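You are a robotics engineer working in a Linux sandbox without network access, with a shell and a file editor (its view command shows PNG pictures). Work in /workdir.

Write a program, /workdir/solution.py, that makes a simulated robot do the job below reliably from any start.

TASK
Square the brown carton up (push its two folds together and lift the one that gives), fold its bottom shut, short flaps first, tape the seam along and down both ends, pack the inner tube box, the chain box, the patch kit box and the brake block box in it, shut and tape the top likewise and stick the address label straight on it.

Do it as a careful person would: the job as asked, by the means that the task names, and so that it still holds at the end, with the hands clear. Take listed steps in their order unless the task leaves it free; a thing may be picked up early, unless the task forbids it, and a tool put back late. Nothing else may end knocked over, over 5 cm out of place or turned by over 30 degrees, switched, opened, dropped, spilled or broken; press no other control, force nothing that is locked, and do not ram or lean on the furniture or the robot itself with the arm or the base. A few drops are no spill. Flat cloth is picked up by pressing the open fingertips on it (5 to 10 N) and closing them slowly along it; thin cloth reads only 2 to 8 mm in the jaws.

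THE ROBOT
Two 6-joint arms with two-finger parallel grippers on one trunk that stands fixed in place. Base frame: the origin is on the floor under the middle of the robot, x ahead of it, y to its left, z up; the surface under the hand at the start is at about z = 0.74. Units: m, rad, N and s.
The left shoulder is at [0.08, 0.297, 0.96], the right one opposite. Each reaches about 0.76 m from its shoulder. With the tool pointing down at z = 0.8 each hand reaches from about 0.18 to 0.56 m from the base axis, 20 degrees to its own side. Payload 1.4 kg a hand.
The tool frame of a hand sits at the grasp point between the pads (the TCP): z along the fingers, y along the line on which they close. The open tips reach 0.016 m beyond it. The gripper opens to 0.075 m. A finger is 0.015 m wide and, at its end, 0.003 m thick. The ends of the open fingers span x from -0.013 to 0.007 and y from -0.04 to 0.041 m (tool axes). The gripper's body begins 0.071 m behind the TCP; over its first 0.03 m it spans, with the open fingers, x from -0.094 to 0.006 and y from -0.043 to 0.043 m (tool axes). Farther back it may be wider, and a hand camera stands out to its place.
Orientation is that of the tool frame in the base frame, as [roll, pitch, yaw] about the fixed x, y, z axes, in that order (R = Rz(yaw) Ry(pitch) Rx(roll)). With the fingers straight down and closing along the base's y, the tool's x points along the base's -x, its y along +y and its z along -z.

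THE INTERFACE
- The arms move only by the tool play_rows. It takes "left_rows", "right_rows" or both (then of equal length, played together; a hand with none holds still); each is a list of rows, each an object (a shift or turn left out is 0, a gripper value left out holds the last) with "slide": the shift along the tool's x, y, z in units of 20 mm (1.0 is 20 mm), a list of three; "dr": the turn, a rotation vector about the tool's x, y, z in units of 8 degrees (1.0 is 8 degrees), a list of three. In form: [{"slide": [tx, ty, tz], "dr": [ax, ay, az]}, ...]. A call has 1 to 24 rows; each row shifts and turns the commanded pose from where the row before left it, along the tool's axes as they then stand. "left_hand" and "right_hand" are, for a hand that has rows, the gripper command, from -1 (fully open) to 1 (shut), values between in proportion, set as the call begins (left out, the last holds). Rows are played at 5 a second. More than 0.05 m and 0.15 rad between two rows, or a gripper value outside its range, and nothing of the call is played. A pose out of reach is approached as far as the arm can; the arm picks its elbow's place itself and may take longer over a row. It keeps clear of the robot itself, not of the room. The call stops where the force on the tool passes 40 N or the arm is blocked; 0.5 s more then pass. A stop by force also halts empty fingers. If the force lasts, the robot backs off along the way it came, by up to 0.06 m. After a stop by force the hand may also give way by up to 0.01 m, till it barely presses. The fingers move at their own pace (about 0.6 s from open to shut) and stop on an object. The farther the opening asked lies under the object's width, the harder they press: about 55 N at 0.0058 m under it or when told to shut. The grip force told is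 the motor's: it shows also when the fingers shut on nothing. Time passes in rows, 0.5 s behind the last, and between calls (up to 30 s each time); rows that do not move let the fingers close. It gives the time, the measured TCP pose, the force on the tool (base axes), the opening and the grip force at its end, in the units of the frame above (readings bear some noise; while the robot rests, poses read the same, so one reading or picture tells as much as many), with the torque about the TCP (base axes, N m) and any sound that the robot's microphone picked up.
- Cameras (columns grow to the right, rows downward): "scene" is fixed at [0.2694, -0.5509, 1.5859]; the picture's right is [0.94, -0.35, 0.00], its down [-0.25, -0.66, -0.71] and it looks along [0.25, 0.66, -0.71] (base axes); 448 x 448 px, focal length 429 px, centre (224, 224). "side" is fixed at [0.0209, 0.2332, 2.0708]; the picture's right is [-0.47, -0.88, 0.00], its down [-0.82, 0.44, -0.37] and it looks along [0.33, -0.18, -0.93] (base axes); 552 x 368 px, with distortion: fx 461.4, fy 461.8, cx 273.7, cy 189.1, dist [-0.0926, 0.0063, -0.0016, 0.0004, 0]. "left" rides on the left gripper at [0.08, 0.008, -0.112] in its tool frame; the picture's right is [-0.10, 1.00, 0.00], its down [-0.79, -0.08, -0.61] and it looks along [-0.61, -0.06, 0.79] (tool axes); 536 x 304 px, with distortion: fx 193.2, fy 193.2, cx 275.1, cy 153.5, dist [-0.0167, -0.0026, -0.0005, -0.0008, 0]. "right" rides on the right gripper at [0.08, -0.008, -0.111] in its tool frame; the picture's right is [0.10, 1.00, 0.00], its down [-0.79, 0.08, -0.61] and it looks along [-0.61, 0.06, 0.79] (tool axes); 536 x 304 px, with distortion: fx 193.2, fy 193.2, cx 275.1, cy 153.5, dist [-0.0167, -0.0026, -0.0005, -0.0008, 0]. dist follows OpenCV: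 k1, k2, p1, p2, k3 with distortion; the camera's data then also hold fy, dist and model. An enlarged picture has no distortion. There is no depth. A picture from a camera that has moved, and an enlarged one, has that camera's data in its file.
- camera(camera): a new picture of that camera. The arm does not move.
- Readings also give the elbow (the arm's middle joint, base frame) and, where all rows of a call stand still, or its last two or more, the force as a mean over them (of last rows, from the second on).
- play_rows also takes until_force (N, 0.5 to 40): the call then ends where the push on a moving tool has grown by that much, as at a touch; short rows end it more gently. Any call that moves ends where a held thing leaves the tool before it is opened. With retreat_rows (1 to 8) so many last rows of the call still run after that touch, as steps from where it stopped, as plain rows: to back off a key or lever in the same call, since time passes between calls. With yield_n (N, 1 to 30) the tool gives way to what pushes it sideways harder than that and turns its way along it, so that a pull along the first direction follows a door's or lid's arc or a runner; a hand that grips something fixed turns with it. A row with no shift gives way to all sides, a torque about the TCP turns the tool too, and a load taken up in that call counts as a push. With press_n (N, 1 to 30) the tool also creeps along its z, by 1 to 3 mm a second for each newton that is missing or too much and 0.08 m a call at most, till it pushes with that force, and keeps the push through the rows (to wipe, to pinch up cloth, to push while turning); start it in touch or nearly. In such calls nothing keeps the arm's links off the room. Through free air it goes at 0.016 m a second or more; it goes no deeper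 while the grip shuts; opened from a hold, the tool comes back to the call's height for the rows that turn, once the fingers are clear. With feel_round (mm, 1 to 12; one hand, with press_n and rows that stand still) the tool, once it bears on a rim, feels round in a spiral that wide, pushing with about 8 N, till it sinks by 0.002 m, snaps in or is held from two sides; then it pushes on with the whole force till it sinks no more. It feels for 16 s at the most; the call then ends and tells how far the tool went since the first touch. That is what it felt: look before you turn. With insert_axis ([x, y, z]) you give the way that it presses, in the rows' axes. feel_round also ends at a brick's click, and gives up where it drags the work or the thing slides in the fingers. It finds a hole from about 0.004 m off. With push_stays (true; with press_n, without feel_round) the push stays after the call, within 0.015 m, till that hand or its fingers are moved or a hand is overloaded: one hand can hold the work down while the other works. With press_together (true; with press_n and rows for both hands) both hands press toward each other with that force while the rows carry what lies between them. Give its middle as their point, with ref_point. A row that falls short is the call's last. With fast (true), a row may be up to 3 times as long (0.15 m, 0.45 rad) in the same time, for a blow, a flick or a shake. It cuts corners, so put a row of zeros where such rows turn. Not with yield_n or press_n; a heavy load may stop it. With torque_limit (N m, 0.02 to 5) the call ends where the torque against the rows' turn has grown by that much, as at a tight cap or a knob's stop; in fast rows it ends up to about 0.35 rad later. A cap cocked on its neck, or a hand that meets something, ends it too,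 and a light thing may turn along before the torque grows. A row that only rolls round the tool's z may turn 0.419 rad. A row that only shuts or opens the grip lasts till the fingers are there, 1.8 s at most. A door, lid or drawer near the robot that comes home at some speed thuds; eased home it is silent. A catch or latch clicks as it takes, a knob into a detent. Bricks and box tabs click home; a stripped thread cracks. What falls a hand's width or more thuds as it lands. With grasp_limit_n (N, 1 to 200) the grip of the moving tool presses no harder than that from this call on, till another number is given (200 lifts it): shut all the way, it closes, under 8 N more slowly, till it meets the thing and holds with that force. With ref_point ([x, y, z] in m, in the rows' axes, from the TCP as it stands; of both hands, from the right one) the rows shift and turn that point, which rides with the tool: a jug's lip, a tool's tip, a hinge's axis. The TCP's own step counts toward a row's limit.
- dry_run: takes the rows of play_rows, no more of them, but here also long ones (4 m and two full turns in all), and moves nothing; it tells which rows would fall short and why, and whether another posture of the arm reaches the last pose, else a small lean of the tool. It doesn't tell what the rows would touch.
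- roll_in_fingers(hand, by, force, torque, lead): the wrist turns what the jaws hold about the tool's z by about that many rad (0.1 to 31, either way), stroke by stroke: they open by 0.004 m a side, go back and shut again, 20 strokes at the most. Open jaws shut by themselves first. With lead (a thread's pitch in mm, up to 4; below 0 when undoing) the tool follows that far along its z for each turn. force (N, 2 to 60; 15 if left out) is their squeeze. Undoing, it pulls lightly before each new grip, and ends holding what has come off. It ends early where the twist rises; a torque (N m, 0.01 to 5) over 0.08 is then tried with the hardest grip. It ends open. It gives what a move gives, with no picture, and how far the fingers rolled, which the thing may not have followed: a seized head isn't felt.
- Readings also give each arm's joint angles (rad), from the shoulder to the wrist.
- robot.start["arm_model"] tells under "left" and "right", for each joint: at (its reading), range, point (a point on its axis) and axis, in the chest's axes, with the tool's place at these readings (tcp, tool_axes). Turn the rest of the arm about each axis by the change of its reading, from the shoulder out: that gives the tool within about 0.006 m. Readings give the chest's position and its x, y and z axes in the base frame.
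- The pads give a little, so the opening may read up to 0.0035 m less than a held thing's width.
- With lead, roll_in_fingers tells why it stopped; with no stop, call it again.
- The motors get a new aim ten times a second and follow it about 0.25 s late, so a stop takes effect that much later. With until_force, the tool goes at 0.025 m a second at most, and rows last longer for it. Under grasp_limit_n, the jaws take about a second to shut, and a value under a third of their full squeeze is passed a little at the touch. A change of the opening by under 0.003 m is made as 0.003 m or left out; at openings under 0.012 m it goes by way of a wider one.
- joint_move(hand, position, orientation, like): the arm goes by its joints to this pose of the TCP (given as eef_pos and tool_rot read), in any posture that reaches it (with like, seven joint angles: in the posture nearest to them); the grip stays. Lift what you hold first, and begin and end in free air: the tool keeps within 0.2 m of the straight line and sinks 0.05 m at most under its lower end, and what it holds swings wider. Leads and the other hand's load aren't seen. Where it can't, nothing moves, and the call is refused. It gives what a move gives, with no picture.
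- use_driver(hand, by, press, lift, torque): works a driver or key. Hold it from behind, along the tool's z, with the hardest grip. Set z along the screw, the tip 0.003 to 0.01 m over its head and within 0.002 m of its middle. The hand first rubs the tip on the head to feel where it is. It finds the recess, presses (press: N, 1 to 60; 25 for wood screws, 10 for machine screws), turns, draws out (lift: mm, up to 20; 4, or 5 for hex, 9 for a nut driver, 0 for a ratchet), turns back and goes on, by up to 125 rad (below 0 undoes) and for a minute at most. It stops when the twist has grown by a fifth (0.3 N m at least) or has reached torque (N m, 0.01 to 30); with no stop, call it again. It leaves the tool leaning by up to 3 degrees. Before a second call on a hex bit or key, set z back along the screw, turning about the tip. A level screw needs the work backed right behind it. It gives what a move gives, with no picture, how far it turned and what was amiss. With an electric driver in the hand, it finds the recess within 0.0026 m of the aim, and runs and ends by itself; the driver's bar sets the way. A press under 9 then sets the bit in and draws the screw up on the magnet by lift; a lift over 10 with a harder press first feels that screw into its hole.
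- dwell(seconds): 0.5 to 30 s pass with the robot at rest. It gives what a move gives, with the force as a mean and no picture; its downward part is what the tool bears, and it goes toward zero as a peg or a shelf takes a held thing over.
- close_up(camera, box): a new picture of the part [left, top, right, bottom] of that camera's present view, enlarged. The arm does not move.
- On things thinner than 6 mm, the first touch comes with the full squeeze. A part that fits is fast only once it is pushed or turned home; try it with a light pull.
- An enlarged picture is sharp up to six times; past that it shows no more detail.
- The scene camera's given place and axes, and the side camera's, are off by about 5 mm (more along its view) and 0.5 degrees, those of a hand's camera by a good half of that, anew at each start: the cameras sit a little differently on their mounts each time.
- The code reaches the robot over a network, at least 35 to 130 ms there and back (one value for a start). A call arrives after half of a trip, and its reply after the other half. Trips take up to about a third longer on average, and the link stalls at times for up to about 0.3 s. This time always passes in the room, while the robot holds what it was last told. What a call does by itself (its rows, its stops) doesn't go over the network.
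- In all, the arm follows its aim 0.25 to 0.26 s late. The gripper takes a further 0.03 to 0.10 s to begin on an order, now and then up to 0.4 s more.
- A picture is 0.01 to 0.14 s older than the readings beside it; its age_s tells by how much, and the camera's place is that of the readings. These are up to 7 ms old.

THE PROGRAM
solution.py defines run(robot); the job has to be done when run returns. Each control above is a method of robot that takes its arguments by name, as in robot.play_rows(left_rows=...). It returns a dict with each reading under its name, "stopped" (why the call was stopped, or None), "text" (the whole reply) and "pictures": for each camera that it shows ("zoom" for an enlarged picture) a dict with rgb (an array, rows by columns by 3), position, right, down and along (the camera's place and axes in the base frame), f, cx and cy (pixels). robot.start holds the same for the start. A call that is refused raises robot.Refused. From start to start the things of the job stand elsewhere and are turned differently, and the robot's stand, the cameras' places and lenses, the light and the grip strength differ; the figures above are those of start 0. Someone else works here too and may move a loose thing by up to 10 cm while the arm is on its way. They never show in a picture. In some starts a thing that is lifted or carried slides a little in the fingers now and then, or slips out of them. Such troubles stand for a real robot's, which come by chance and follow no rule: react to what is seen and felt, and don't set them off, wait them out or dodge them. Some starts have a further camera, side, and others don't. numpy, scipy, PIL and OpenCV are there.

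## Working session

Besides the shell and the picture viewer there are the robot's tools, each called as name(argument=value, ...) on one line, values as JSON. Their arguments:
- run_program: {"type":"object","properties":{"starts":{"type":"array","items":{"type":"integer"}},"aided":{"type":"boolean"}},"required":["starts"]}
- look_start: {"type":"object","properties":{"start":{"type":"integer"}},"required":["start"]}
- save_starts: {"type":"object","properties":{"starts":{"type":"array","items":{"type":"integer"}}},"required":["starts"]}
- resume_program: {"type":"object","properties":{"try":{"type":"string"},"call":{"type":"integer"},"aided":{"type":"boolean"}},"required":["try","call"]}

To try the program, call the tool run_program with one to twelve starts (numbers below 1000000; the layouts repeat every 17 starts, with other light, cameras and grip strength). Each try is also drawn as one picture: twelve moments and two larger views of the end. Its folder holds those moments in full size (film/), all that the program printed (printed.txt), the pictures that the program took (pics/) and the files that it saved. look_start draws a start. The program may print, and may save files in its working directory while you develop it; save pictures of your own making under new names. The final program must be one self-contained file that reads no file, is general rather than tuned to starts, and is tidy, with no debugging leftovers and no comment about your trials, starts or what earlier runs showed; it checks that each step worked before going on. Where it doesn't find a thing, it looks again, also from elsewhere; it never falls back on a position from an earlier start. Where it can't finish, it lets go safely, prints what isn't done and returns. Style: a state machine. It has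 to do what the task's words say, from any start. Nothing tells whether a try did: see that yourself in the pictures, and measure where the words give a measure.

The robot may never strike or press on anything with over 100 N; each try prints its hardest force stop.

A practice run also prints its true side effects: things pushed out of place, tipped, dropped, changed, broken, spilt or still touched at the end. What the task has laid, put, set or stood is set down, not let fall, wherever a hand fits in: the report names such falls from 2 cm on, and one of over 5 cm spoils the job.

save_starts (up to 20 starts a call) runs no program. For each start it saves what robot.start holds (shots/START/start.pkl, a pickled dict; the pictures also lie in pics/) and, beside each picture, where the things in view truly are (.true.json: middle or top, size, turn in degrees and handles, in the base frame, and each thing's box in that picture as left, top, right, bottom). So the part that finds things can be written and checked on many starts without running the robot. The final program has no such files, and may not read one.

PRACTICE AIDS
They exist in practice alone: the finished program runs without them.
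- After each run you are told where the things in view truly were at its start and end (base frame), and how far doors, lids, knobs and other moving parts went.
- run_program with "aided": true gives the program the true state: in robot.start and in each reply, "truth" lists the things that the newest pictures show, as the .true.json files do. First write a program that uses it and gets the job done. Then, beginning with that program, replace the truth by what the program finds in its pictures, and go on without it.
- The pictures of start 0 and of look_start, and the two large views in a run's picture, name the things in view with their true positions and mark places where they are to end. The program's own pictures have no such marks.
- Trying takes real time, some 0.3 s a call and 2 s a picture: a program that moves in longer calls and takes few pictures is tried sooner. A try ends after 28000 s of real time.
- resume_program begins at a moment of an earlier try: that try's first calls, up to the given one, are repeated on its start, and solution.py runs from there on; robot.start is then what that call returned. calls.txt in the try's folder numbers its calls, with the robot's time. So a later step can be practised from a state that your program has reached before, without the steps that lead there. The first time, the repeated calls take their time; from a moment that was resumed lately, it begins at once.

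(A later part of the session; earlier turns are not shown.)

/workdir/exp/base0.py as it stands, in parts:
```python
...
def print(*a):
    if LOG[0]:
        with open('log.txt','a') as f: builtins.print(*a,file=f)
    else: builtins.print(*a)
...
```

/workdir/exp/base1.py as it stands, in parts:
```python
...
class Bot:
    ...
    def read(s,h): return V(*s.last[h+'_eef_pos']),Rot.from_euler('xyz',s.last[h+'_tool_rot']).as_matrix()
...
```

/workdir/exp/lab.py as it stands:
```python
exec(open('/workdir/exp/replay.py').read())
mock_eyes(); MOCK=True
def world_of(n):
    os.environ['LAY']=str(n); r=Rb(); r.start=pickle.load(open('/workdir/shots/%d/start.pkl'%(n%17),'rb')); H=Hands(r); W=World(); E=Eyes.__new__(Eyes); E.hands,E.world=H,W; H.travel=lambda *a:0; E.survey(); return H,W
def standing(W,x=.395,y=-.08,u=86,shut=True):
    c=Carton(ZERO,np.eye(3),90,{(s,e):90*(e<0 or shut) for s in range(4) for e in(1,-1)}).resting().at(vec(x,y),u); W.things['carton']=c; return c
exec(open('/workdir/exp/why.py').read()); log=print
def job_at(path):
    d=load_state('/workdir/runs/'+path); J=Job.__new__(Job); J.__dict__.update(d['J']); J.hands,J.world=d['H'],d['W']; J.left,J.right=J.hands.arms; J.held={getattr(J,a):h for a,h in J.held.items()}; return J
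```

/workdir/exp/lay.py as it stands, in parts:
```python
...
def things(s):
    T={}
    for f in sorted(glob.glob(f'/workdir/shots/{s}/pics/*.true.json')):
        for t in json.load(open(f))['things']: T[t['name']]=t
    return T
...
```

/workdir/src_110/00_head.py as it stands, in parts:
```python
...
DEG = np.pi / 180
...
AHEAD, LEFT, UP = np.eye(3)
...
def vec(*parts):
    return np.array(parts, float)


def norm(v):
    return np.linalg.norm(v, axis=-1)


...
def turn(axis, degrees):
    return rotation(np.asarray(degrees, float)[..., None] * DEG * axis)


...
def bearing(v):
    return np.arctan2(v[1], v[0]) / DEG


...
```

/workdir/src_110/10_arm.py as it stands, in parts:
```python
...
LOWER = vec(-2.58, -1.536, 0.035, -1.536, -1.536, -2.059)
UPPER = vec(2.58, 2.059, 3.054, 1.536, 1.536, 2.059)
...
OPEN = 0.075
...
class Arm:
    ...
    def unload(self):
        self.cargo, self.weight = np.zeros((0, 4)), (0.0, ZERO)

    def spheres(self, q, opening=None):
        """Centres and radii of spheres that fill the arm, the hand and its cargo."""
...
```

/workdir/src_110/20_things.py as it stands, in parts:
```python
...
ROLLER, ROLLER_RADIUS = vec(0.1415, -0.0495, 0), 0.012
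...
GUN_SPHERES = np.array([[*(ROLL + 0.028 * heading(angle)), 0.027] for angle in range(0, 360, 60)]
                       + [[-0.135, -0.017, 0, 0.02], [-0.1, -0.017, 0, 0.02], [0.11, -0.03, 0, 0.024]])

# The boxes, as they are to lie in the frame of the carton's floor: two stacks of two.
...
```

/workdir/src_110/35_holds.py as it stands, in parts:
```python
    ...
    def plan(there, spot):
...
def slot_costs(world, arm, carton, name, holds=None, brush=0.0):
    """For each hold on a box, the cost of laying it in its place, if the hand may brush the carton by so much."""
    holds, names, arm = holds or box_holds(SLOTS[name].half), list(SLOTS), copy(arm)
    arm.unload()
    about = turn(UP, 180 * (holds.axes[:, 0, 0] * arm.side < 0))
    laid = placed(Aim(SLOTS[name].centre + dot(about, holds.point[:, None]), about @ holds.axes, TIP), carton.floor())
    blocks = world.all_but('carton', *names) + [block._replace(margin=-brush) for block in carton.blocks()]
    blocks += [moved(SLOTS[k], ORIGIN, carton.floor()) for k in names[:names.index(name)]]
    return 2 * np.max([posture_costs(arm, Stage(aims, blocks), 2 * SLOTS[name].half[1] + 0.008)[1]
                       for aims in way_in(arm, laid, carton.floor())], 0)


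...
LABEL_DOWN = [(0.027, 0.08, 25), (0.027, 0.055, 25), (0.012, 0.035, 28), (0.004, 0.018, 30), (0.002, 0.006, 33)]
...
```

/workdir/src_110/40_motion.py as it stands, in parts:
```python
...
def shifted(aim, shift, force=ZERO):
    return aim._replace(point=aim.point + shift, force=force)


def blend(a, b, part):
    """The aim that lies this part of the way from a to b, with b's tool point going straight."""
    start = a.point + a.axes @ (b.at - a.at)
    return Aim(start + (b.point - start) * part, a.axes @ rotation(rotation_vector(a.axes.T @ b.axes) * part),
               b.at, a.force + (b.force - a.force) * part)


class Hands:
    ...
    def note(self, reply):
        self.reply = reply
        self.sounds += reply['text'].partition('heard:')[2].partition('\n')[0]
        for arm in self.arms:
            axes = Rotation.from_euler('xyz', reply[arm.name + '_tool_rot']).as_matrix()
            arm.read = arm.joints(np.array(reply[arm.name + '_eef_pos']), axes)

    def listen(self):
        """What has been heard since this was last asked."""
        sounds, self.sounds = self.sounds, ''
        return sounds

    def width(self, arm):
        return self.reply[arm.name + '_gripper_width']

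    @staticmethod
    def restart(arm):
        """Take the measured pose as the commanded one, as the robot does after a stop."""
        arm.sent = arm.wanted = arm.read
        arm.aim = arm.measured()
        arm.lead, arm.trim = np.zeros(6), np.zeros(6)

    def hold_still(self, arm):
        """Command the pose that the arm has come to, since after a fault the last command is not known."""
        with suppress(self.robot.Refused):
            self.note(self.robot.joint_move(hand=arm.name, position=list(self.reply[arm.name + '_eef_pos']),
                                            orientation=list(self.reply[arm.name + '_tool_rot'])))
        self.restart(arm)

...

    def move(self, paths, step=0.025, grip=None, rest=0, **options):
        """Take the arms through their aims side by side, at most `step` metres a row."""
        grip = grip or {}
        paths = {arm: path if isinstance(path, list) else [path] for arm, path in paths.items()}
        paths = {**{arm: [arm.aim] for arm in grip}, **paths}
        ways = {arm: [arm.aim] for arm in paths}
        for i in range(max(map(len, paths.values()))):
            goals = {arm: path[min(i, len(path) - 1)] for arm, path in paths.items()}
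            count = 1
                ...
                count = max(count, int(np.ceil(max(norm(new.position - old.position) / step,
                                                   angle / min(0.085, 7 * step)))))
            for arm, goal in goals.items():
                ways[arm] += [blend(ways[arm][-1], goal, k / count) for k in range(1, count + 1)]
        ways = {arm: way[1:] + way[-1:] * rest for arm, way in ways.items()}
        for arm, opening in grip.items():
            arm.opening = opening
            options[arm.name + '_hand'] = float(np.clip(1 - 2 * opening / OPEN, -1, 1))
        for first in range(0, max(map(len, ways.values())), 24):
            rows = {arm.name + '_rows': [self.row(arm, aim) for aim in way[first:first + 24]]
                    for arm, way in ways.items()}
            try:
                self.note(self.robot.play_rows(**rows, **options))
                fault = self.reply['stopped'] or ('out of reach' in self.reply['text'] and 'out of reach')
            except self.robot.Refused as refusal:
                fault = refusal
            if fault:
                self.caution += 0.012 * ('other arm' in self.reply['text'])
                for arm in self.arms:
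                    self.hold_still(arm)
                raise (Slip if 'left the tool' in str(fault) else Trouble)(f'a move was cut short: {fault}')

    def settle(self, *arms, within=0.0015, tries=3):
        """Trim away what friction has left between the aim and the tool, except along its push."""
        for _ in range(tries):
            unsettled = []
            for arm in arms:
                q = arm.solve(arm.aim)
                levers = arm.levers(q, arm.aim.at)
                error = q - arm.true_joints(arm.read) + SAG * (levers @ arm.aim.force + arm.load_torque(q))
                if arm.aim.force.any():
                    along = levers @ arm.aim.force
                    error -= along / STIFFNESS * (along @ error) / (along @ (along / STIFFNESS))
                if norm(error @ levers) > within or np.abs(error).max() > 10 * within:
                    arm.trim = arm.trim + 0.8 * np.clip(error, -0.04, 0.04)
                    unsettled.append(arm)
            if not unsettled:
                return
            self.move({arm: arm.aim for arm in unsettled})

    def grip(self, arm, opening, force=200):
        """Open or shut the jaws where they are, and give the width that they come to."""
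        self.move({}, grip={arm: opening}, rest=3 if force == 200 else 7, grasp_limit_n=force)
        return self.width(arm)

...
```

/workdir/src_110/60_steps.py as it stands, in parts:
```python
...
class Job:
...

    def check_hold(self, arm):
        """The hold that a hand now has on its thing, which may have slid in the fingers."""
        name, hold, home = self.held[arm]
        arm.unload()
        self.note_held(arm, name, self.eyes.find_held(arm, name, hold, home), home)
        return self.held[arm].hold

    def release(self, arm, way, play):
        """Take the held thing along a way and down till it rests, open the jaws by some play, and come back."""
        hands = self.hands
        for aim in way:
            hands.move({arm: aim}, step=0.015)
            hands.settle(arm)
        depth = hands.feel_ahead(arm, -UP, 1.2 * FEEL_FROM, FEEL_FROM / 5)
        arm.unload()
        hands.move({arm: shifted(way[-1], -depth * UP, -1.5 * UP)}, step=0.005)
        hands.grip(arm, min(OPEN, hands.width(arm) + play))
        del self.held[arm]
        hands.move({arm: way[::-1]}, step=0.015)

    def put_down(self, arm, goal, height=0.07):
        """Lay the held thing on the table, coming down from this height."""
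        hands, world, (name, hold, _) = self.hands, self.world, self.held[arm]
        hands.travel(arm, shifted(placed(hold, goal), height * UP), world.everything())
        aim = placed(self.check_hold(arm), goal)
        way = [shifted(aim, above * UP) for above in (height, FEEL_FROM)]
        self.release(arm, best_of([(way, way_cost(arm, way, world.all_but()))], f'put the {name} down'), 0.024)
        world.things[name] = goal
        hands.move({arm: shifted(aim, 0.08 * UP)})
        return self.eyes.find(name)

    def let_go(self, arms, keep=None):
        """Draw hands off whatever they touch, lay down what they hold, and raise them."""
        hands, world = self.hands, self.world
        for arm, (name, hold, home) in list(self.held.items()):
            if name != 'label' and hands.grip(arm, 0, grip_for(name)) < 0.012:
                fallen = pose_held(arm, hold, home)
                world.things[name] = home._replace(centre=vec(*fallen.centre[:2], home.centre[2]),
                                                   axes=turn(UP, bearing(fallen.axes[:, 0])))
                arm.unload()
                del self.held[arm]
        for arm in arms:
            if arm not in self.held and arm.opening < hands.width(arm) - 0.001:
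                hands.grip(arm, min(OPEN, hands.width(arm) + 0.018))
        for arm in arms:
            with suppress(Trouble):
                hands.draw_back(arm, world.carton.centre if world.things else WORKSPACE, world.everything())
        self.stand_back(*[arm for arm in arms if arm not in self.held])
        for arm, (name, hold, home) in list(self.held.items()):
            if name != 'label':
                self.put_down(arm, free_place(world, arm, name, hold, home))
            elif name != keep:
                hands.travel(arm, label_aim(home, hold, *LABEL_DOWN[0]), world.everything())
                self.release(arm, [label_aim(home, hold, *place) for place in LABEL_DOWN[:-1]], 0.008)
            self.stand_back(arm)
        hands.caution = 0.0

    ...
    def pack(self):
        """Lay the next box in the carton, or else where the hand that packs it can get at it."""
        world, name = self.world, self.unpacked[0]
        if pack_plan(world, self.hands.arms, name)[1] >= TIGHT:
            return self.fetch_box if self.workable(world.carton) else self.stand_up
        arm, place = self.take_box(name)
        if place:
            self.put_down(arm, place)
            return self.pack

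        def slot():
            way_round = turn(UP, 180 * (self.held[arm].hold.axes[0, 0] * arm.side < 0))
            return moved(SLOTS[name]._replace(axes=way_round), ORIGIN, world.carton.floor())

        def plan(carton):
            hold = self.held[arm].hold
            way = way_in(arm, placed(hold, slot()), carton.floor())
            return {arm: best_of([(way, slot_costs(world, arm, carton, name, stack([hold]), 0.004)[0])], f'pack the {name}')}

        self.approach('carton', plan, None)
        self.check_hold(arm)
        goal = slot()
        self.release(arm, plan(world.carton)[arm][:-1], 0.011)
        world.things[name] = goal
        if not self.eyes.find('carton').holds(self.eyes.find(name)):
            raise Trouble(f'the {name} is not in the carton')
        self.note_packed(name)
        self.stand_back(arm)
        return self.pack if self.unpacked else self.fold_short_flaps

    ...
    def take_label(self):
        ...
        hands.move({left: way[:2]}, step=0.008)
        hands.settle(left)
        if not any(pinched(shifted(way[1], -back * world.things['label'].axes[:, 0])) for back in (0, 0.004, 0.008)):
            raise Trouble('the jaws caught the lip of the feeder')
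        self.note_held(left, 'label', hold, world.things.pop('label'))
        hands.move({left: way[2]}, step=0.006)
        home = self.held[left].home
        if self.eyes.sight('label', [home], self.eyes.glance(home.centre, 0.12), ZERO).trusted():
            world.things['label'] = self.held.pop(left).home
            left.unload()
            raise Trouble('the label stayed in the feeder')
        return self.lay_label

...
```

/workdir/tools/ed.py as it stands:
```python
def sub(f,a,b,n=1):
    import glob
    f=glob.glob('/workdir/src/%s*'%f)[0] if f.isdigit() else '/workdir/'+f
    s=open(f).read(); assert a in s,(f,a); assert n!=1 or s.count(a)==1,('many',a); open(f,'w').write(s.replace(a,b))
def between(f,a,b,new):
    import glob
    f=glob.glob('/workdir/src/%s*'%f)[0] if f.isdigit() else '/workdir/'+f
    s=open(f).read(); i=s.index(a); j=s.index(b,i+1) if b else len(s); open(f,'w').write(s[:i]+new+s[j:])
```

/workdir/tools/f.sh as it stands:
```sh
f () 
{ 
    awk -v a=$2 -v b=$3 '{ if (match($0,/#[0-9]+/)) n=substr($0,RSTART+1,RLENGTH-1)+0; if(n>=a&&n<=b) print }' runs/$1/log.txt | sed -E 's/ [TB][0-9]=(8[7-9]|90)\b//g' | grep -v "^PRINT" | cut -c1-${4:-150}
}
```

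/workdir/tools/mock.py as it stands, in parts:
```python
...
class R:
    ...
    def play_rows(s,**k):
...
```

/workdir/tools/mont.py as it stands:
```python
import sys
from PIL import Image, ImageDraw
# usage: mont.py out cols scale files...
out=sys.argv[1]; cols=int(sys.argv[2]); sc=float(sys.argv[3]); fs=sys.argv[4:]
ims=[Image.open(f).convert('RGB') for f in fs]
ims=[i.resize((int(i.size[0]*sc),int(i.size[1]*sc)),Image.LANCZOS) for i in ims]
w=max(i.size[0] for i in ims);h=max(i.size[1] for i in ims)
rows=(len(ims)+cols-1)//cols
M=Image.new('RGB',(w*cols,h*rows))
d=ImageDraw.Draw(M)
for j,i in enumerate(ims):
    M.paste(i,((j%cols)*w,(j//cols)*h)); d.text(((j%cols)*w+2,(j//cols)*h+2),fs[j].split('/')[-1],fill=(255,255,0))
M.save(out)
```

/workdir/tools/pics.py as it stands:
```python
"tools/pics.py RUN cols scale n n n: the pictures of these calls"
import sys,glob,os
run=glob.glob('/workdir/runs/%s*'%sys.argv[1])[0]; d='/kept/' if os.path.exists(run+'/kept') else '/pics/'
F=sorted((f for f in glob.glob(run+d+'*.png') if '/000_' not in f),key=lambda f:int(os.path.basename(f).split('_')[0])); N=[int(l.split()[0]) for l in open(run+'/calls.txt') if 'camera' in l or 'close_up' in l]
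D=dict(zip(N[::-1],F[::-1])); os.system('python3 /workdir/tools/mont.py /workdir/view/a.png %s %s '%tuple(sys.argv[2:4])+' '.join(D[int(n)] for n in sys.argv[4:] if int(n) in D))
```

View /workdir/view/a.png

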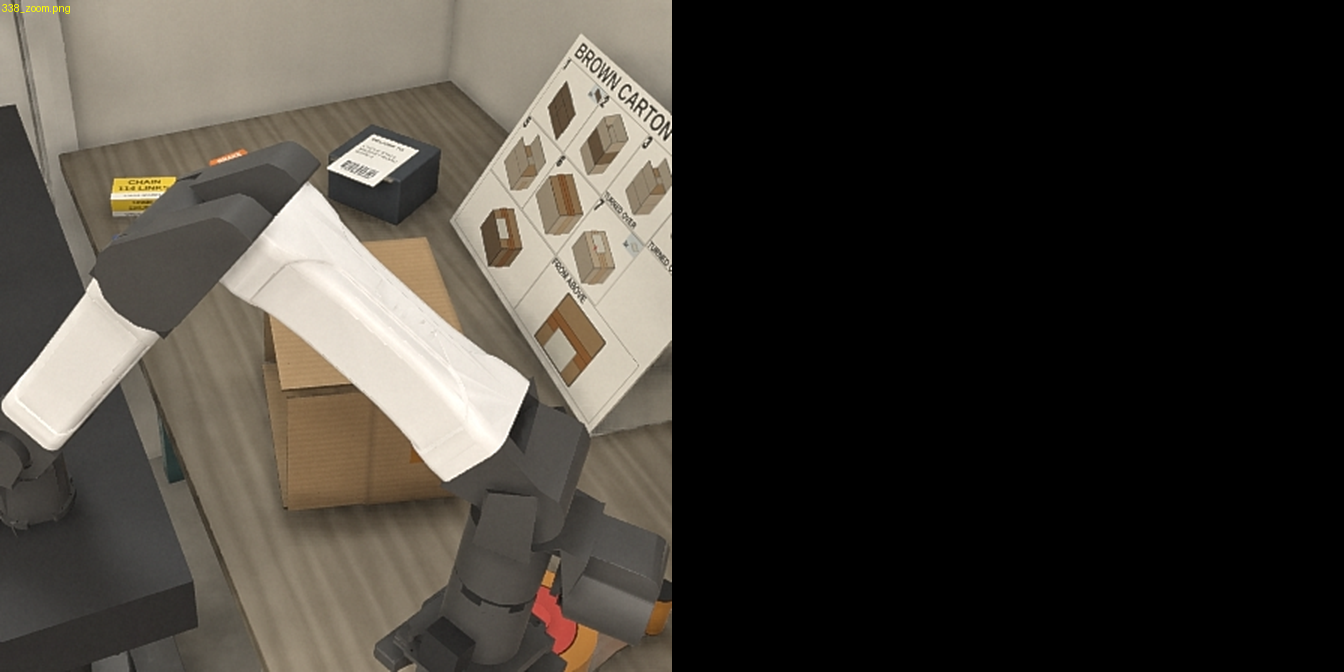

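```bash
cd /workdir; source tools/f.sh; f 110_start110 440 530 200; grep -n "^4[789][0-9]\|^50" runs/110_start110/calls.txt | cut -d: -f2 | tr '\n' ';'
```

```text
#447 held inner tube box slid [-1. -0. -1.] [-0.   0.3  0.3] -1 -1 +1 yaw-0.8 tilt+0.7 | -2 -1 +1 yaw-0.5 tilt+0.8 |
   felt 17.3
#465 put_down inner tube box [0.281 0.121 0.761] 60 | off 2 sl 0.76/0.01 0s -1 +0 +0 yaw-0.4 
=== #465 pack t=848 cpu=87 
#470 take_box inner tube box [0.281 0.117 0.761] 60 | off 5 sl 0.86/0.00 0s -1 -4 +0 yaw+0.0 
#477 pack carton 0.381 -0.080 0.792 u86 z1.00 th89 | off 2 sl 2.70/0.08 0s -1 -0 +0 yaw+0.8 th+1  
#480 held inner tube box slid [-3.  0.  1.] [-0.1  0.1  0.1] +4 -2 +0 yaw+0.3 tilt+0.5 | +4 +0 -1 yaw+0.3 tilt+0.6 |
   felt 17.4
   #496 None ["left hand out of reach, approached as far as the arm can: row 1 (row 1: the arm can't take that pose from this posture; short by 0.0 m and 0.052 rad)"]
TROUBLE a move was cut short: out of reach #498 ['pack:2533', 'release:2037', 'grip:1288', 'move:1266']
l [ 0.379 -0.139  0.786] err [0 0 0] dq [0. 0. 0. 0. 0. 0.] F [0. 0. 0.] w 0.0622
r [ 0.279 -0.303  1.189] err [0 0 0] dq [0. 0. 0. 0. 0. 0.] F [0. 0. 0.] w 0.0000
=== #498 take_stock t=893 cpu=89 
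#504 held inner tube box slid [-3. -0.  1.] [ 0.  -0.1 -0. ] -4 -2 -13 yaw-1.0 tilt-42.7 | -2 +0 -13 yaw-1.0 tilt-42.7 |
   #508 stopped in row 4 (left hand): the force on the tool passed its limit at 54 N (the readings are from after the stop); the commanded pose is now the measured one []
TROUBLE a move was cut short: stopped in row 4 (left hand): the force on the tool passed its limit at 54 N (the readings are from after the stop); the commanded pose is now the measured one #510 ['tak
l [0.297 0.154 0.814] err [0 0 0] dq [ 0.  -0.  -0.   0.  -0.2 -0.1] F [-0.1 -0.2 -0.9] w 0.0511
r [ 0.282 -0.302  1.189] err [0 0 0] dq [0. 0. 0. 0. 0. 0.] F [0. 0. 0.] w 0.0000
=== #510 take_stock t=911 cpu=90 
#515 held inner tube box slid [-1. -0. -1.] [ 0. -0. -0.] -1 -1 -18 yaw-2.0 tilt-57.8 | -1 -1 -19 yaw-2.0 tilt-57.8 |
   #517 stopped in row 4 (left hand): the force on the tool passed its limit at 49 N (the readings are from after the stop); the commanded pose is now the measured one []
TROUBLE a move was cut short: stopped in row 4 (left hand): the force on the tool passed its limit at 49 N (the readings are from after the stop); the commanded pose is now the measured one #519 ['tak
l [0.3   0.169 0.804] err [0 0 0] dq [-0.   0.2 -0.2  0.2 -0.1  0. ] F [-0.1 -0.1 -1.4] w 0.0511
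r [ 0.278 -0.303  1.19 ] err [0 0 0] dq [0. 0. 0. 0. 0. 0.] F [0. 0. 0.] w 0.0000
=== #519 take_stock t=920 cpu=91 
#525 held inner tube box slid [-0. -0. -0.] [ 0. -0. -0.] -0 -1 -21 yaw-1.5 tilt-59.8 | -0 -1 -21 yaw-1.5 tilt-59.8 |
50 144.9 s play_rows;470 859.0 s camera;471 860.9 s play_rows;472 861.8 s play_rows;473 865.6 s play_rows;474 867.0 s play_rows;475 873.2 s play_rows;476 873.3 s close_up;477 873.5 s camera;478 874.0 s close_up;479 874.2 s camera;480 874.3 s camera;481 875.3 s play_rows;482 876.1 s play_rows;483 876.9 s play_rows;484 877.8 s play_rows;485 879.8 s play_rows;486 880.6 s play_rows;487 881.5 s play_rows;488 882.3 s play_rows;489 884.3 s play_rows;490 885.2 s play_rows;491 886.0 s play_rows;492 886.9 s play_rows;493 887.7 s play_rows;494 888.7 s play_rows;495 889.7 s play_rows;496 891.5 s play_rows;497 892.4 s joint_move;498 893.2 s joint_move;499 895.5 s play_rows;500 897.1 s play_rows;501 898.0 s play_rows;502 903.8 s play_rows;503 903.9 s close_up;504 904.0 s camera;505 905.0 s play_rows;506 905.8 s play_rows;507 906.6 s play_rows;508 909.1 s play_rows;509 909.9 s joint_move;
```

View /workdir/runs/110_start110/film.png

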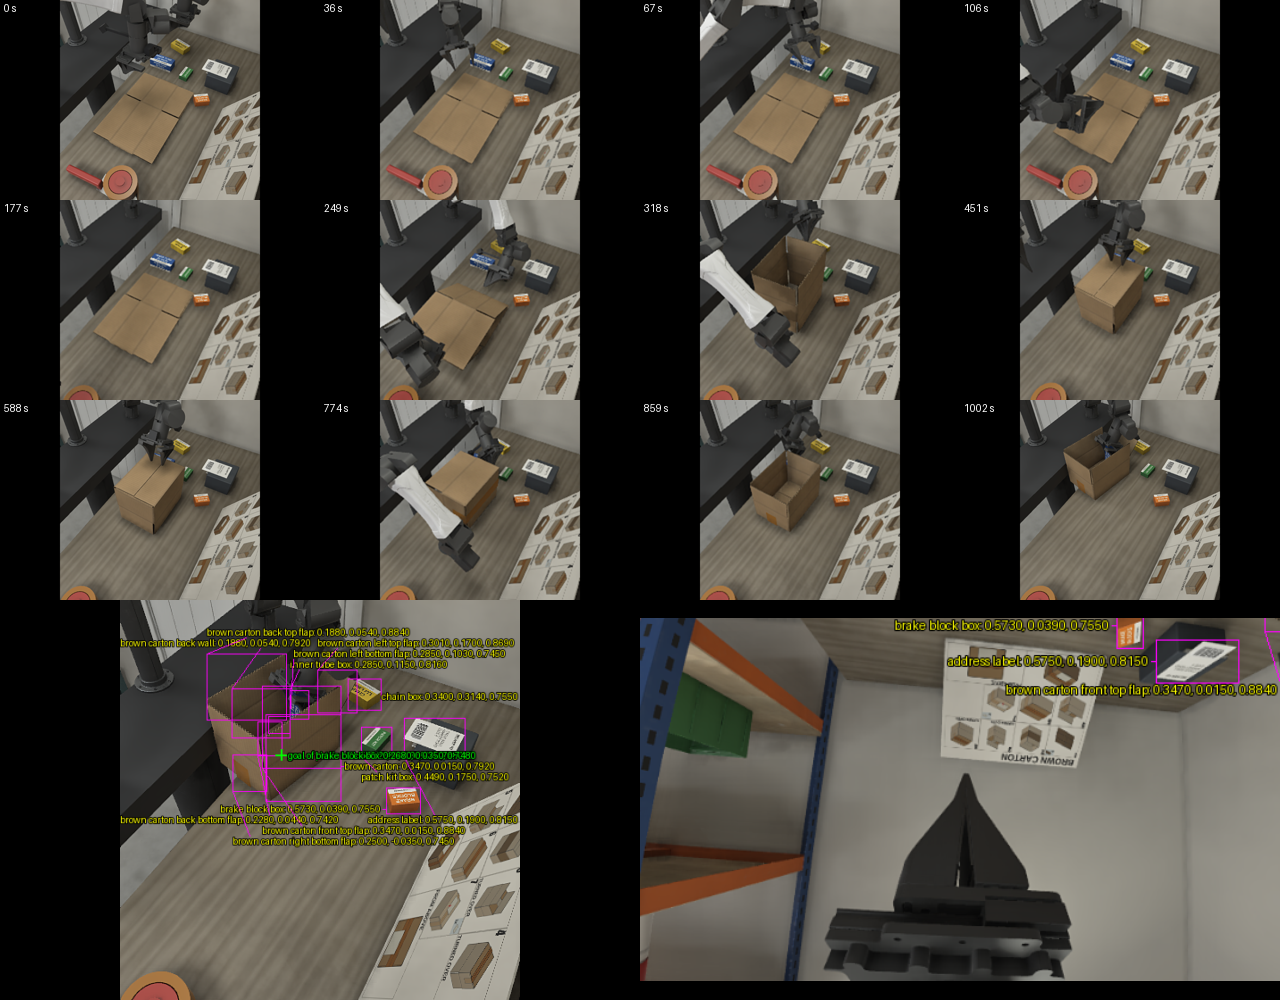

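```bash
cd /workdir; export OMP_NUM_THREADS=1; cat > /tmp/a.py <<'EOF'
exec(open('/workdir/exp/lab.py').read())
J=job_at('110_start110/state498.pkl'); L,R=J.left,J.right; W=J.world; H=J.hands
print((L.read/DEG).round(1),(L.offset/DEG).round(1),LOWER/DEG,UPPER/DEG); print(H.reply['text'][:900]); print(J.held[L].hold)
a,r=L.spheres(L.read,.062); G=norm(a[:-11,None]-a[-11:])-r[:-11,None]-r[-11:]; print((G.min(0)*1e3).round(),G.argmin(0))
EOF
python3 /tmp/a.py; grep -h "can't take that pose" runs/*/log.txt | cut -c1-200 | tail -8
```

```text
[-51.6  54.1  71.4  26.7 -19.4  36.6] [ 0.6  0.2  0.   0.9 -1.   0.8] [-147.823  -88.006    2.005  -88.006  -88.006 -117.972] [147.823 117.972 174.981  88.006  88.006 117.972]
time_s: 893.2
left_eef_pos: [0.377, -0.1487, 0.793]
left_tool_rot: [3.091, 0.581, 1.503]
left_force: [-0.7, -0.3, -1.3]
left_wrist_torque: [0.01, 0.0, 0.0]
left_gripper_width: 0.0622
left_finger_force: 0.1
left_joint angles: [0.901, 0.944, 0.0, 1.246, 0.466, 1.232, -0.639]
left_elbow: [0.2051, 0.1171, 1.1148]
right_eef_pos: [0.2754, -0.3025, 1.1914]
right_tool_rot: [-3.117, 0.81, -3.095]
right_force: [-0.1, -0.7, -0.4]
right_wrist_torque: [0.03, 0.0, 0.0]
right_gripper_width: 0.0
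right_finger_force: 40.6
right_joint angles: [-0.023, -0.445, 0.0, 1.4, 1.377, 1.543, -0.049]
right_elbow: [-0.0329, -0.2979, 1.1981]
chest position: [-0.0001, 0.0003, 0.9599]
chest axes: [[1.0, 0.0, 0.0], [0.0, 1.0, 0.0], [0.0, 0.0, 1.0]]
Aim(point=array([-0.014, -0.002,  0.005]), axes=array([[ 0.848,  0.002, -0.529],
       [-0.004, -1.   , -0.01 ],
       [-0.529,  0.011, -0.848]]), at=array([0.   , 0.   , 0.016]), force=array([0., 0., 0.]))
[-34.  -2. -26.   9.  54. 107. 160. 213. 238. 288. 321.] [36 36 36 36 36 36 36 36 36 36 37]
   #255 None ["right hand out of reach, approached as far as the arm can: row 1 (row 1: the arm can't take that pose from this posture; short by 0.0 m and 0.052 rad)"]
   #496 None ["left hand out of reach, approached as far as the arm can: row 1 (row 1: the arm can't take that pose from this posture; short by 0.0 m and 0.052 rad)"]
```

```bash
cd /workdir; grep -l "can't take that pose" runs/*/log.txt; grep -h -B6 -A6 "#255 None.*can't take that pose" runs/*/log.txt | cut -c1-200; grep -ho "out of reach, approached.*" runs/*/log.txt | sed 's/row [0-9]*//g; s/[0-9.]* m and [0-9.]* rad//' | cut -c40-150 | sort | uniq -c | sort -rn | head
```

```text
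runs/102_start100/log.txt
runs/110_start110/log.txt
#222 square_up carton 0.462 -0.187 0.823 u84 z0.00 th79  | off 14 slr 8.30/0.07 1s -7 -0 -0 yaw-0.1 th-0 B2+5 
=== #222 stand_up t=418 cpu=15 
#231 carry carton 0.462 -0.187 0.823 u84 z0.00 th79  | off 3 slr 7.65/0.12 0s -7 +0 +0 yaw-1.0 th-1 B0-3 B2+6 <<<<8
#238 carry carton 0.407 -0.079 0.871 u92 z-1.00 th77 T3=-3 | off 3 slr 7.62/0.09 1s -6 +1 -1 yaw-0.1 th-0 B2+3 T3+4 B3+3 
=== #238 true_up t=452 cpu=20 
#250 true_up carton 0.407 -0.079 0.871 u92 z-1.00 th77 T1=2 | off 2 slr 3.51/0.05 0s -4 +1 -1 yaw-0.3 th-0 T1+3 
   #255 None ["right hand out of reach, approached as far as the arm can: row 1 (row 1: the arm can't take that pose from this posture; short by 0.0 m and 0.052 rad)"]
PRINT true_up: a move was cut short: out of reach
TROUBLE a move was cut short: out of reach #257 ['true_up:2192', 'move:1202']
l [0.439 0.028 0.989] err [0 0 0] dq [-0.  0.  0. -0.  0. -0.] F [-0.1  0.   0.1] w 0.0246
r [ 0.419 -0.187  0.986] err [0 0 0] dq [0. 0. 0. 0. 0. 0.] F [0. 0. 0.] w 0.0246
=== #257 take_stock t=487 cpu=23 
#278 take_stock carton 0.415 -0.081 0.871 u87 z-1.00 th91 T1=5 | off 16 lslr 20.24/0.40 1s -5 +2 -1 yaw-0.2 th-0 T1-3 B3+3 
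     11 arm can:  (: the arm would meet the other arm; short by )']
      2 arm can:  (: the arm can't take that pose from this posture; short by )"]
      1 arm can:  (: the arm would meet the robot's body; short by )"]
      1 arm can:  (: the arm would meet the robot's body; short by )", "right hand out of reach, approached as far as t
      1 arm can:  (: the arm would meet the other arm; short by )', 'heard: rip']
      1 arm can:  (: the arm is stretched; short by )']
      1 arm can:  (: joint 4 at its end (1 is at the shoulder); short by )']
```

```bash
cd /workdir; cat tools/mock.py; cat exp/dev.py | head -60; cat exp/replay.py | head -30
```

```text
"runs solution.py against an ideal robot without physics: tools/mock.py state.pkl|start"
import sys,os,pickle,time; sys.path.insert(0,'/workdir')
import solution as S
from solution import *
import __main__
arg=sys.argv[1]
if arg.isdigit(): st=pickle.load(open('/workdir/shots/%s/start.pkl'%arg,'rb'))
else:
    d=load_state(os.path.abspath(arg)); st=d['last'] if 'last' in d else d['H'].reply
os.chdir('/tmp'); open('log.txt','w')
class R:
    class Refused(Exception): pass
    def __init__(s):
        s.start=s.last=dict(st); s.rows=0; s.calls=0
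        s.pose={h:(np.array(st[h+'_eef_pos']),Rotation.from_euler('xyz',st[h+'_tool_rot']).as_matrix()) for h in('left','right')}
        if not arg.isdigit():
            if 'sent' in d: s.pose=dict(d['sent'])
            else: s.pose={a.name:a.chain(a.sent)[:2] for a in d['H'].arms}
    def play_rows(s,**k):
        r=dict(s.last); r['stopped']=None; r['text']=''; s.calls+=1; s.rows+=max(len(k.get(h+'_rows',[])) for h in s.pose)
        for h in s.pose:
            p,A=s.pose[h]
            for w in k.get(h+'_rows',[]):
                assert norm(vec(*w['slide']))*.02<=.05 and norm(vec(*w['dr']))*8*DEG<=.15,w
                p=p+A@vec(*w['slide'])*.02; A=A@rotation(vec(*w['dr'])*8*DEG)
            s.pose[h]=p,A; r[h+'_eef_pos']=p; r[h+'_tool_rot']=Rotation.from_matrix(A).as_euler('xyz')
            if h+'_hand' in k: r[h+'_gripper_width']=(1-k[h+'_hand'])/2*.075
        s.last=r; return r
    def dwell(s,**k): return s.last
    camera=joint_move=dwell
    def close_up(s,**k): return {**s.last,"pictures":{"zoom":st["pictures"]["scene"]}}
for n in('look','zoom','save'): setattr(Dev,n,lambda *a,**k:None)
S.log=print; S.MOCK=True
r=R(); t=time.time(); run(r); print('mock ok: %d calls %d rows ~%.0f s, cpu %.1f'%(r.calls,r.rows,r.rows*.2+r.calls*.7,time.time()-t))
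# ---- dev helpers
from scipy.optimize import least_squares
import pickle, builtins, traceback, time
np.set_printoptions(precision=3, suppress=True, linewidth=170)
def log(*a,**k):
    with open('log.txt','a') as f: builtins.print(*a,file=f,**k)
class Spy:
    def __init__(s,robot,n=0):
        s.r=robot; s.start=robot.start; s.Refused=robot.Refused; s.n=n; s.truth={}; s.now={}; s.see(robot.start)
    def see(s,r):
        if r.get('truth'): s.now={**({} if 'left_eef_pos' in r else s.now),**{t['name']:t for t in r['truth']}}; s.truth.update(s.now)
    def __getattr__(s,name):
        def f(**k):
            s.n+=1
            try: r=getattr(s.r,name)(**k)
            except s.Refused as e: log('   #%d refused'%s.n,e); raise
            s.see(r)
            known=('time_s','left_','right_','chest','left joints','right joints','stops so far','hardest press','stopped')
            ex=[l for l in r['text'].split('\n') if l and not l.startswith(known) and 'times; it has' not in l and l!='taken']
            if (ex or r['stopped']) and name!='dry_run': log('   #%d'%s.n,r['stopped'],ex)
            return r
        return f
NAMES=('left','back','right','front')
def true_carton(T,C):
    th=C.corner; fl={}
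    for n in('left','right'):
        if 'brown carton %s wall'%n in T: th=T['brown carton %s wall'%n]['now']
    if 'brown carton back wall' in T: th=180-T['brown carton back wall']['now']
    for i,n in enumerate(NAMES):
        for e,en in((TOP,'top'),(BOTTOM,'bottom')):
            t=T.get('brown carton %s %s flap'%(n,en))
            if t: fl[i,e]=t['now']
    mk=lambda x:C.changed(x[:3],rotation(x[3:])@C.axes,th,fl)
    def res(x):
        c=mk(x); o=[]
        for i,n in enumerate(NAMES):
            t=T.get('brown carton'+('' if n=='front' else ' %s wall'%n))
            if t: o+=list(c.wall(i).centre-t['centre'])
            for e,en in((TOP,'top'),(BOTTOM,'bottom')):
                t=T.get('brown carton %s %s flap'%(n,en))
                if t: o+=list(c.hinge(i,e)-t['pivot'])
        return np.r_[o,1e-4*x[3:],1e-4*(x[:3]-C.centre)]
    best=None
    for x0 in(ZERO,vec(0,1.5,0),vec(0,-1.5,0),vec(3,0,0),vec(0,0,3)):
        r=least_squares(res,np.r_[C.centre,x0])
        if best is None or r.cost<best.cost: best=r
        if r.cost<1e-4: break
    return mk(best.x)
def cstr(C): return '%.3f %.3f %.3f u%.0f z%.2f th%.0f '%(*C.centre,C.course(),C.axes[2,2],C.corner)+' '.join('%s%d=%.0f'%('TB'[e<0],i,a) for (i,e),a in C.flaps.items() if abs(a)>2)
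def astr(H,arm):
    m=arm.measured(arm.aim.at)
    return '%s %s err %s dq %s F %s w %.4f'%(arm.name[0],m.point,np.round((m.point-arm.aim.point)*1e3).astype(int),((arm.sent-arm.read)/DEG).round(1),arm.push(arm.aim.at).round(1),H.width(arm))
MOCK=False
class Unp(pickle.Unpickler):
    def find_class(s,m,n):
        return globals()[n] if n in globals() and not m.startswith(('numpy','scipy','builtins','collections')) else super().find_class(m,n)
def plain(o):
    "strip our classes, so that pickle need not import this module"
    t=type(o)
    if t.__name__ in globals() and globals()[t.__name__] is t and t.__module__==plain.__module__:
import sys,time,pickle,glob,json,os
exec(''.join(open(f).read() for f in sorted(glob.glob('/workdir/src/*.py'))+['/workdir/exp/dev.py']))
def draw(p,blocks,reach=None,creased=True,rgb=None,k=1):
    im=np.uint8(np.dstack([np.clip(p.image*60+128,0,255)]*3)) if rgb is None else rgb[...,::-1].copy(); im=cv2.resize(im,None,fx=k,fy=k)
    pts=edges_of(blocks)[0]; u,d=p.project(pts); ok=p.shows(u,d)&(d<p.depths(u,blocks)+.002)
    cv=cv2.resize(np.uint8(p.arms.reshape(int(np.ceil(p.size[0]/4)),-1).T<2),im.shape[1::-1],interpolation=0); im[...,0]=np.where(cv,150,im[...,0])
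    for a in u[ok]: cv2.circle(im,tuple(np.int32((a+.5)*k)),1,(0,0,255),-1)
    if reach:
        for a in p.match(blocks,reach,creased).pixels: cv2.circle(im,tuple(np.int32((a+.5)*k)),0,(0,255,0),-1)
    return im
def show(ims,cols,scale=1):
    h,w=max(i.shape[0] for i in ims),max(i.shape[1] for i in ims); M=np.zeros((h*-(-len(ims)//cols),w*cols,3),np.uint8)
    for j,i in enumerate(ims): M[j//cols*h:j//cols*h+i.shape[0],j%cols*w:j%cols*w+i.shape[1]]=i
    cv2.imwrite('/workdir/view/a.png',cv2.resize(M,None,fx=scale,fy=scale,interpolation=cv2.INTER_AREA))
class Rb: pass
def load_survey(path):
    R,T,T0=pickle.load(open(path,'rb')); r=Rb(); r.start={**R[0][2],'pictures':{n:d for n,d,_ in R[:3]}}; H=Hands(r); W=World(); E=Eyes(H,W); cams={c.name:c for c in E.cameras.values()}; P=[]
    for n,d,rep in R: H.note(rep); P.append(Picture(cams[n],d,H)); P[-1].rgb=cv2.undistort(d['rgb'],np.r_[np.c_[np.diag(P[-1].focal),P[-1].middle],[UP]],np.array(d.get('dist',np.zeros(5))))
    E.learn_tints(P); return E,P,T
exec(open('/workdir/exp/aid.py').read())
def records(run):
    run=glob.glob('/workdir/runs/%s*'%run)[0]; out=[]
    with open(run+'/finds.pkl','rb') as f:
        while f.peek(1): out.append(dict(pickle.load(f),run=run))
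    return out
@lru_cache(None)
def pic_files(run):
    F=sorted((f for f in glob.glob(run+'/kept/*.png') if '/000_' not in f),key=lambda f:int(os.path.basename(f).split('_')[0])); N=[int(l.split()[0]) for l in open(run+'/calls.txt') if 'camera' in l or 'close_up' in l]
    return dict(zip(N[::-1],F[::-1]))
def scene_of(rec):
```

```bash
cd /workdir; grep -E "^===|<<<<|gains|leant" runs/110_start109/log.txt | cut -c1-170 | awk '/^===/{printf "%s %s; ",$2,$3; next}{print ""; print}' | grep -v '^$'; source tools/f.sh; f 110_start110 225 310 170 | grep -v "^[lr] "
```

```text
#0 survey; 
#48 take_in chain box [0.409 0.302 0.755] -113 | off 549 slrl 3.55/0.72 2s -6 +7 +0 yaw+3.9 <<<<15
#48 take_in brake block box [0.61  0.291 0.755] -118 | off 596 slrl 2.91/0.44 2s -7 +4 +0 yaw+0.8 <<<<10
#48 take_in chain box [0.409 0.302 0.755] -113 | off 0 slrl 5.21/1.23 2s -6 +7 +0 yaw+3.7 <<<<14
#48 take_in brake block box [0.61  0.291 0.755] -118 | off 0 slrl 5.30/0.80 2s -7 +4 +0 yaw+0.7 <<<<10
#48 lay_gun_ready; 
#56 take_gun gun [ 0.538 -0.457  0.769] 7 | off 5 slr 2.77/0.06 0s -7 -3 +0 yaw-0.5 <<<<8
#77 open_up; 
#125 squeeze_folds carton 0.438 -0.136 0.765 u91 z0.00 th15  | off 20 slr 4.79/0.09 1s -3 -2 +9 yaw+0.5 th-5  <<<<11
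#131 square_up; #149 stand_up; #165 true_up; #185 fold_short_flaps; #211 fold_long_flaps; #245 hold_seam; #258 tape; #288 tape_far_end; #333 check_tape; 
   gains #339 scene 5555555555555555555565555....
   gains #342 left -56666666666665555555....4333
#344 lay_on_side; #360 stand_up; #377 pack; #425 pack; #465 pack; #507 pack; #554 pack; #554 fetch_box; 
#567 fetch_box brake block box [0.472 0.284 0.755] -113 | off 16 slr 0.70/0.17 0s -4 +0 +0 yaw+5.6 <<<<13
#567 pack; #603 pack; #639 fold_short_flaps; #665 fold_long_flaps; #694 hold_seam; #710 tape; #736 tape_far_end; #776 check_tape; 
   gains #781 scene 5555555555555555545556555....
   gains #783 left .........................1111
#784 return_gun; #814 take_label; 
#835 take_label label [0.714 0.233 0.815] 2 | off 28 slr 0.00/0.40 0s +115 +24 -25 yaw-0.5 <<<<121
#835 lay_label; #854 press_label; #879 finish; end #881; 
#231 hold_seam carton 0.399 -0.082 0.871 u88 z-1.00 th89 T3=4 | off 10 slr 5.22/0.08 0s -2 +1 -1 yaw-0.1 th-0 T0-5 
=== #231 tape t=419 cpu=59 
#238 take_gun gun [ 0.387 -0.551  0.769] 21 | off 3 slr 0.79/0.01 0s +3 +1 +0 yaw+1.3 
   #242 stopped in row 9 (right hand): the held thing left the tool; the commanded pose is now the measured one []
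TROUBLE a move was cut short: stopped in row 9 (right hand): the held thing left the tool; the commanded pose is now the measured one #244 ['tape:2413', 'approach:1998', 
=== #244 retrieve_gun t=442 cpu=61 
#259 retrieve_gun gun [ 0.412 -0.541  0.769] 38 | off 92 rsrs 5.56/0.03 0s  
=== #259 lay_gun_ready t=485 cpu=63 
#267 take_gun gun [ 0.412 -0.541  0.769] 37 | off 1 slr 2.50/0.00 0s +5 +0 +0 yaw+1.0 
#272 held gun slid [ 1. -0.  0.] [ 0.  -1.4 -1. ] +5 -0 +1 yaw+1.3 tilt+0.2 | +7 -1 -0 yaw+0.3 tilt+1.5 |
   felt 16.3
#289 put_down gun [ 0.386 -0.555  0.769] 20 | off 3 slr 2.27/0.00 0s +7 -1 +0 yaw+0.2 
=== #289 tape t=516 cpu=65 
#298 take_gun gun [ 0.384 -0.555  0.769] 21 | off 4 slr 0.86/0.00 0s +4 -1 +0 yaw+1.1 
   #301 stopped in row 5 (right hand): the held thing left the tool; the commanded pose is now the measured one []
TROUBLE a move was cut short: stopped in row 5 (right hand): the held thing left the tool; the commanded pose is now the measured one #303 ['tape:2412', 'move:1266']
=== #303 retrieve_gun t=540 cpu=67 
```

```bash
cd /workdir/tools; python3 - <<'EOF'
from ed import *
sub('20',"""                       + [[-0.135, -0.017, 0, 0.02], [-0.1, -0.017, 0, 0.02], [0.11, -0.03, 0, 0.024]])""",
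"""                       + [[-0.135, -0.017, 0, 0.02], [-0.1, -0.017, 0, 0.02], [0.11, -0.03, 0, 0.024]]
                       + [[*(ROLLER + side * UP), ROLLER_RADIUS] for side in (-0.02, 0.02)])""")
between('40',"""        for first in range(0, max(map(len, ways.values())), 24):""","""    def settle(""","""        for first in range(0, max(map(len, ways.values())), 24):
            fault = self.play({arm: way[first:first + 24] for arm, way in ways.items()}, options)
            if fault and 'this posture; short by 0.0 m' in fault:     # the tool has only been leant a little
                aims = {arm: arm.aim for arm in ways}
                self.hold_still(*ways)
                fault = self.play({arm: [blend(arm.aim, aim, 0.5), aim] for arm, aim in aims.items()}, {})
            if fault:
                self.caution += 0.012 * ('other arm' in fault)
                self.hold_still(*self.arms)
                raise (Slip if 'left the tool' in fault else Trouble)(f'a move was cut short: {fault}')

""")
sub('40',"""    def move(self, paths""","""    def play(self, ways, options):
        \"\"\"Play a row for each aim, in one call; tell what went wrong, if anything.\"\"\"
        rows = {arm.name + '_rows': [self.row(arm, aim) for aim in way] for arm, way in ways.items()}
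        try:
            self.note(self.robot.play_rows(**rows, **options))
        except self.robot.Refused as refusal:
            return str(refusal)
        return self.reply['stopped'] or ' '.join(line for line in self.reply['text'].splitlines() if 'out of reach' in line)

    def move(self, paths""")
between('40',"""    def hold_still(""","""    @staticmethod
    def row(""","""    def hold_still(self, *arms):
        \"\"\"Command the poses that arms have come to, since after a fault the last command is not known.\"\"\"
        for arm in arms:
            with suppress(self.robot.Refused):
                self.note(self.robot.joint_move(hand=arm.name, position=list(self.reply[arm.name + '_eef_pos']),
                                                orientation=list(self.reply[arm.name + '_tool_rot'])))
            self.restart(arm)

""")
sub('60',"""    def release(self, arm, way, play):
        \"\"\"Take the held thing along a way and down till it rests, open the jaws by some play, and come back.\"\"\"""","""    def release(self, arm, way, goal, play):
        \"\"\"Take the held thing along a way and down onto its goal, open the jaws by some play, and come back.\"\"\"""")
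sub('60',"""        arm.unload()
        hands.move({arm: shifted(way[-1], -depth * UP, -1.5 * UP)}, step=0.005)
        hands.grip(arm, min(OPEN, hands.width(arm) + play))
        del self.held[arm]
""","""        self.note_laid(arm, goal)
        hands.move({arm: shifted(way[-1], -depth * UP, -1.5 * UP)}, step=0.005)
        hands.grip(arm, min(OPEN, hands.width(arm) + play))
""")
sub('60',"""    def check_hold(""","""    def note_laid(self, arm, pose):
        self.world.things[self.held.pop(arm).name] = pose
        arm.unload()

    def check_hold(""")
sub('60',"""f'put the {name} down'), 0.024)
        world.things[name] = goal
""","""f'put the {name} down'), goal, 0.024)
""")
sub('60',"""                world.things[name] = home._replace(centre=vec(*fallen.centre[:2], home.centre[2]),
                                                   axes=turn(UP, bearing(fallen.axes[:, 0])))
                arm.unload()
                del self.held[arm]
""","""                self.note_laid(arm, home._replace(centre=vec(*fallen.centre[:2], home.centre[2]),
                                                  axes=turn(UP, bearing(fallen.axes[:, 0]))))
""")
sub('60',"for place in LABEL_DOWN[:-1]], 0.008)","for place in LABEL_DOWN[:-1]], home, 0.008)")
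sub('60',"""        goal = slot()
        self.release(arm, plan(world.carton)[arm][:-1], 0.011)
        world.things[name] = goal
""","""        self.release(arm, plan(world.carton)[arm][:-1], slot(), 0.011)
""")
sub('60',"""            world.things['label'] = self.held.pop(left).home
            left.unload()
""","""            self.note_laid(left, home)
""")
EOF
cd ..; grep -n "def between" -A8 tools/ed.py; python3 tools/pics.py 110_start109 2 1.2 783 342
```

```text
5:def between(f,a,b,new):
6-    import glob
7-    f=glob.glob('/workdir/src/%s*'%f)[0] if f.isdigit() else '/workdir/'+f
8-    s=open(f).read(); i=s.index(a); j=s.index(b,i+1) if b else len(s); open(f,'w').write(s[:i]+new+s[j:])
```

View /workdir/view/a.png

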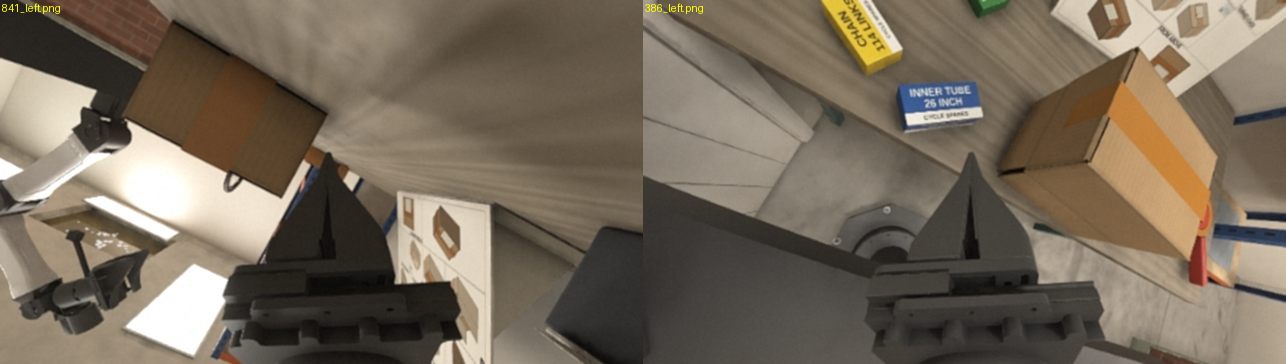

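```bash
cd /workdir; python3 - <<'EOF'
import cv2,glob,numpy as np
d='runs/110_start109/kept/'
a=cv2.imread(d+'841_left.png')[90:200,130:260]; a=cv2.resize(a,None,fx=5,fy=5,interpolation=cv2.INTER_CUBIC)
b=cv2.imread(d+'840_zoom.png'); b=cv2.resize(b,(550,550))
cv2.imwrite('view/a.png',np.hstack([a,b]))
EOF
```

```text
[ WARN:0@0.020] global loadsave.cpp:275 findDecoder imread_('runs/110_start109/kept/840_zoom.png'): can't open/read file: check file path/integrity
Traceback (most recent call last):
  File "<stdin>", line 4, in <module>
cv2.error: OpenCV(4.12.0) /io/opencv/modules/imgproc/src/resize.cpp:4208: error: (-215:Assertion failed) !ssize.empty() in function 'resize'
```

View /workdir/view/a.png

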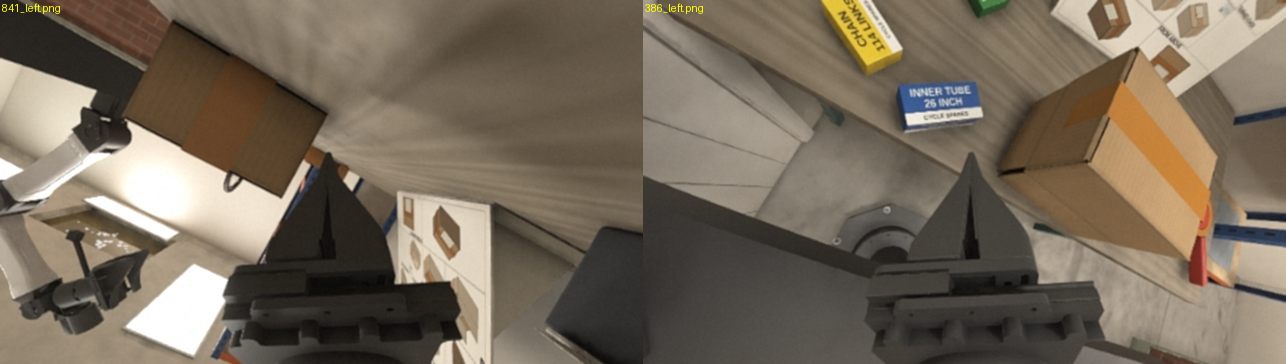

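```bash
cd /workdir; python3 - <<'EOF'
import cv2,glob,numpy as np
d='runs/110_start109/kept/'
a=cv2.imread(d+'841_left.png')[90:200,130:260]; a=cv2.resize(a,None,fx=4,fy=4,interpolation=cv2.INTER_CUBIC)
b=cv2.imread(glob.glob(d+'83[89]_zoom.png')[-1]); b=cv2.resize(b,(440,440))
cv2.imwrite('view/a.png',np.hstack([a,b]))
EOF
```

```text
(no output)
```

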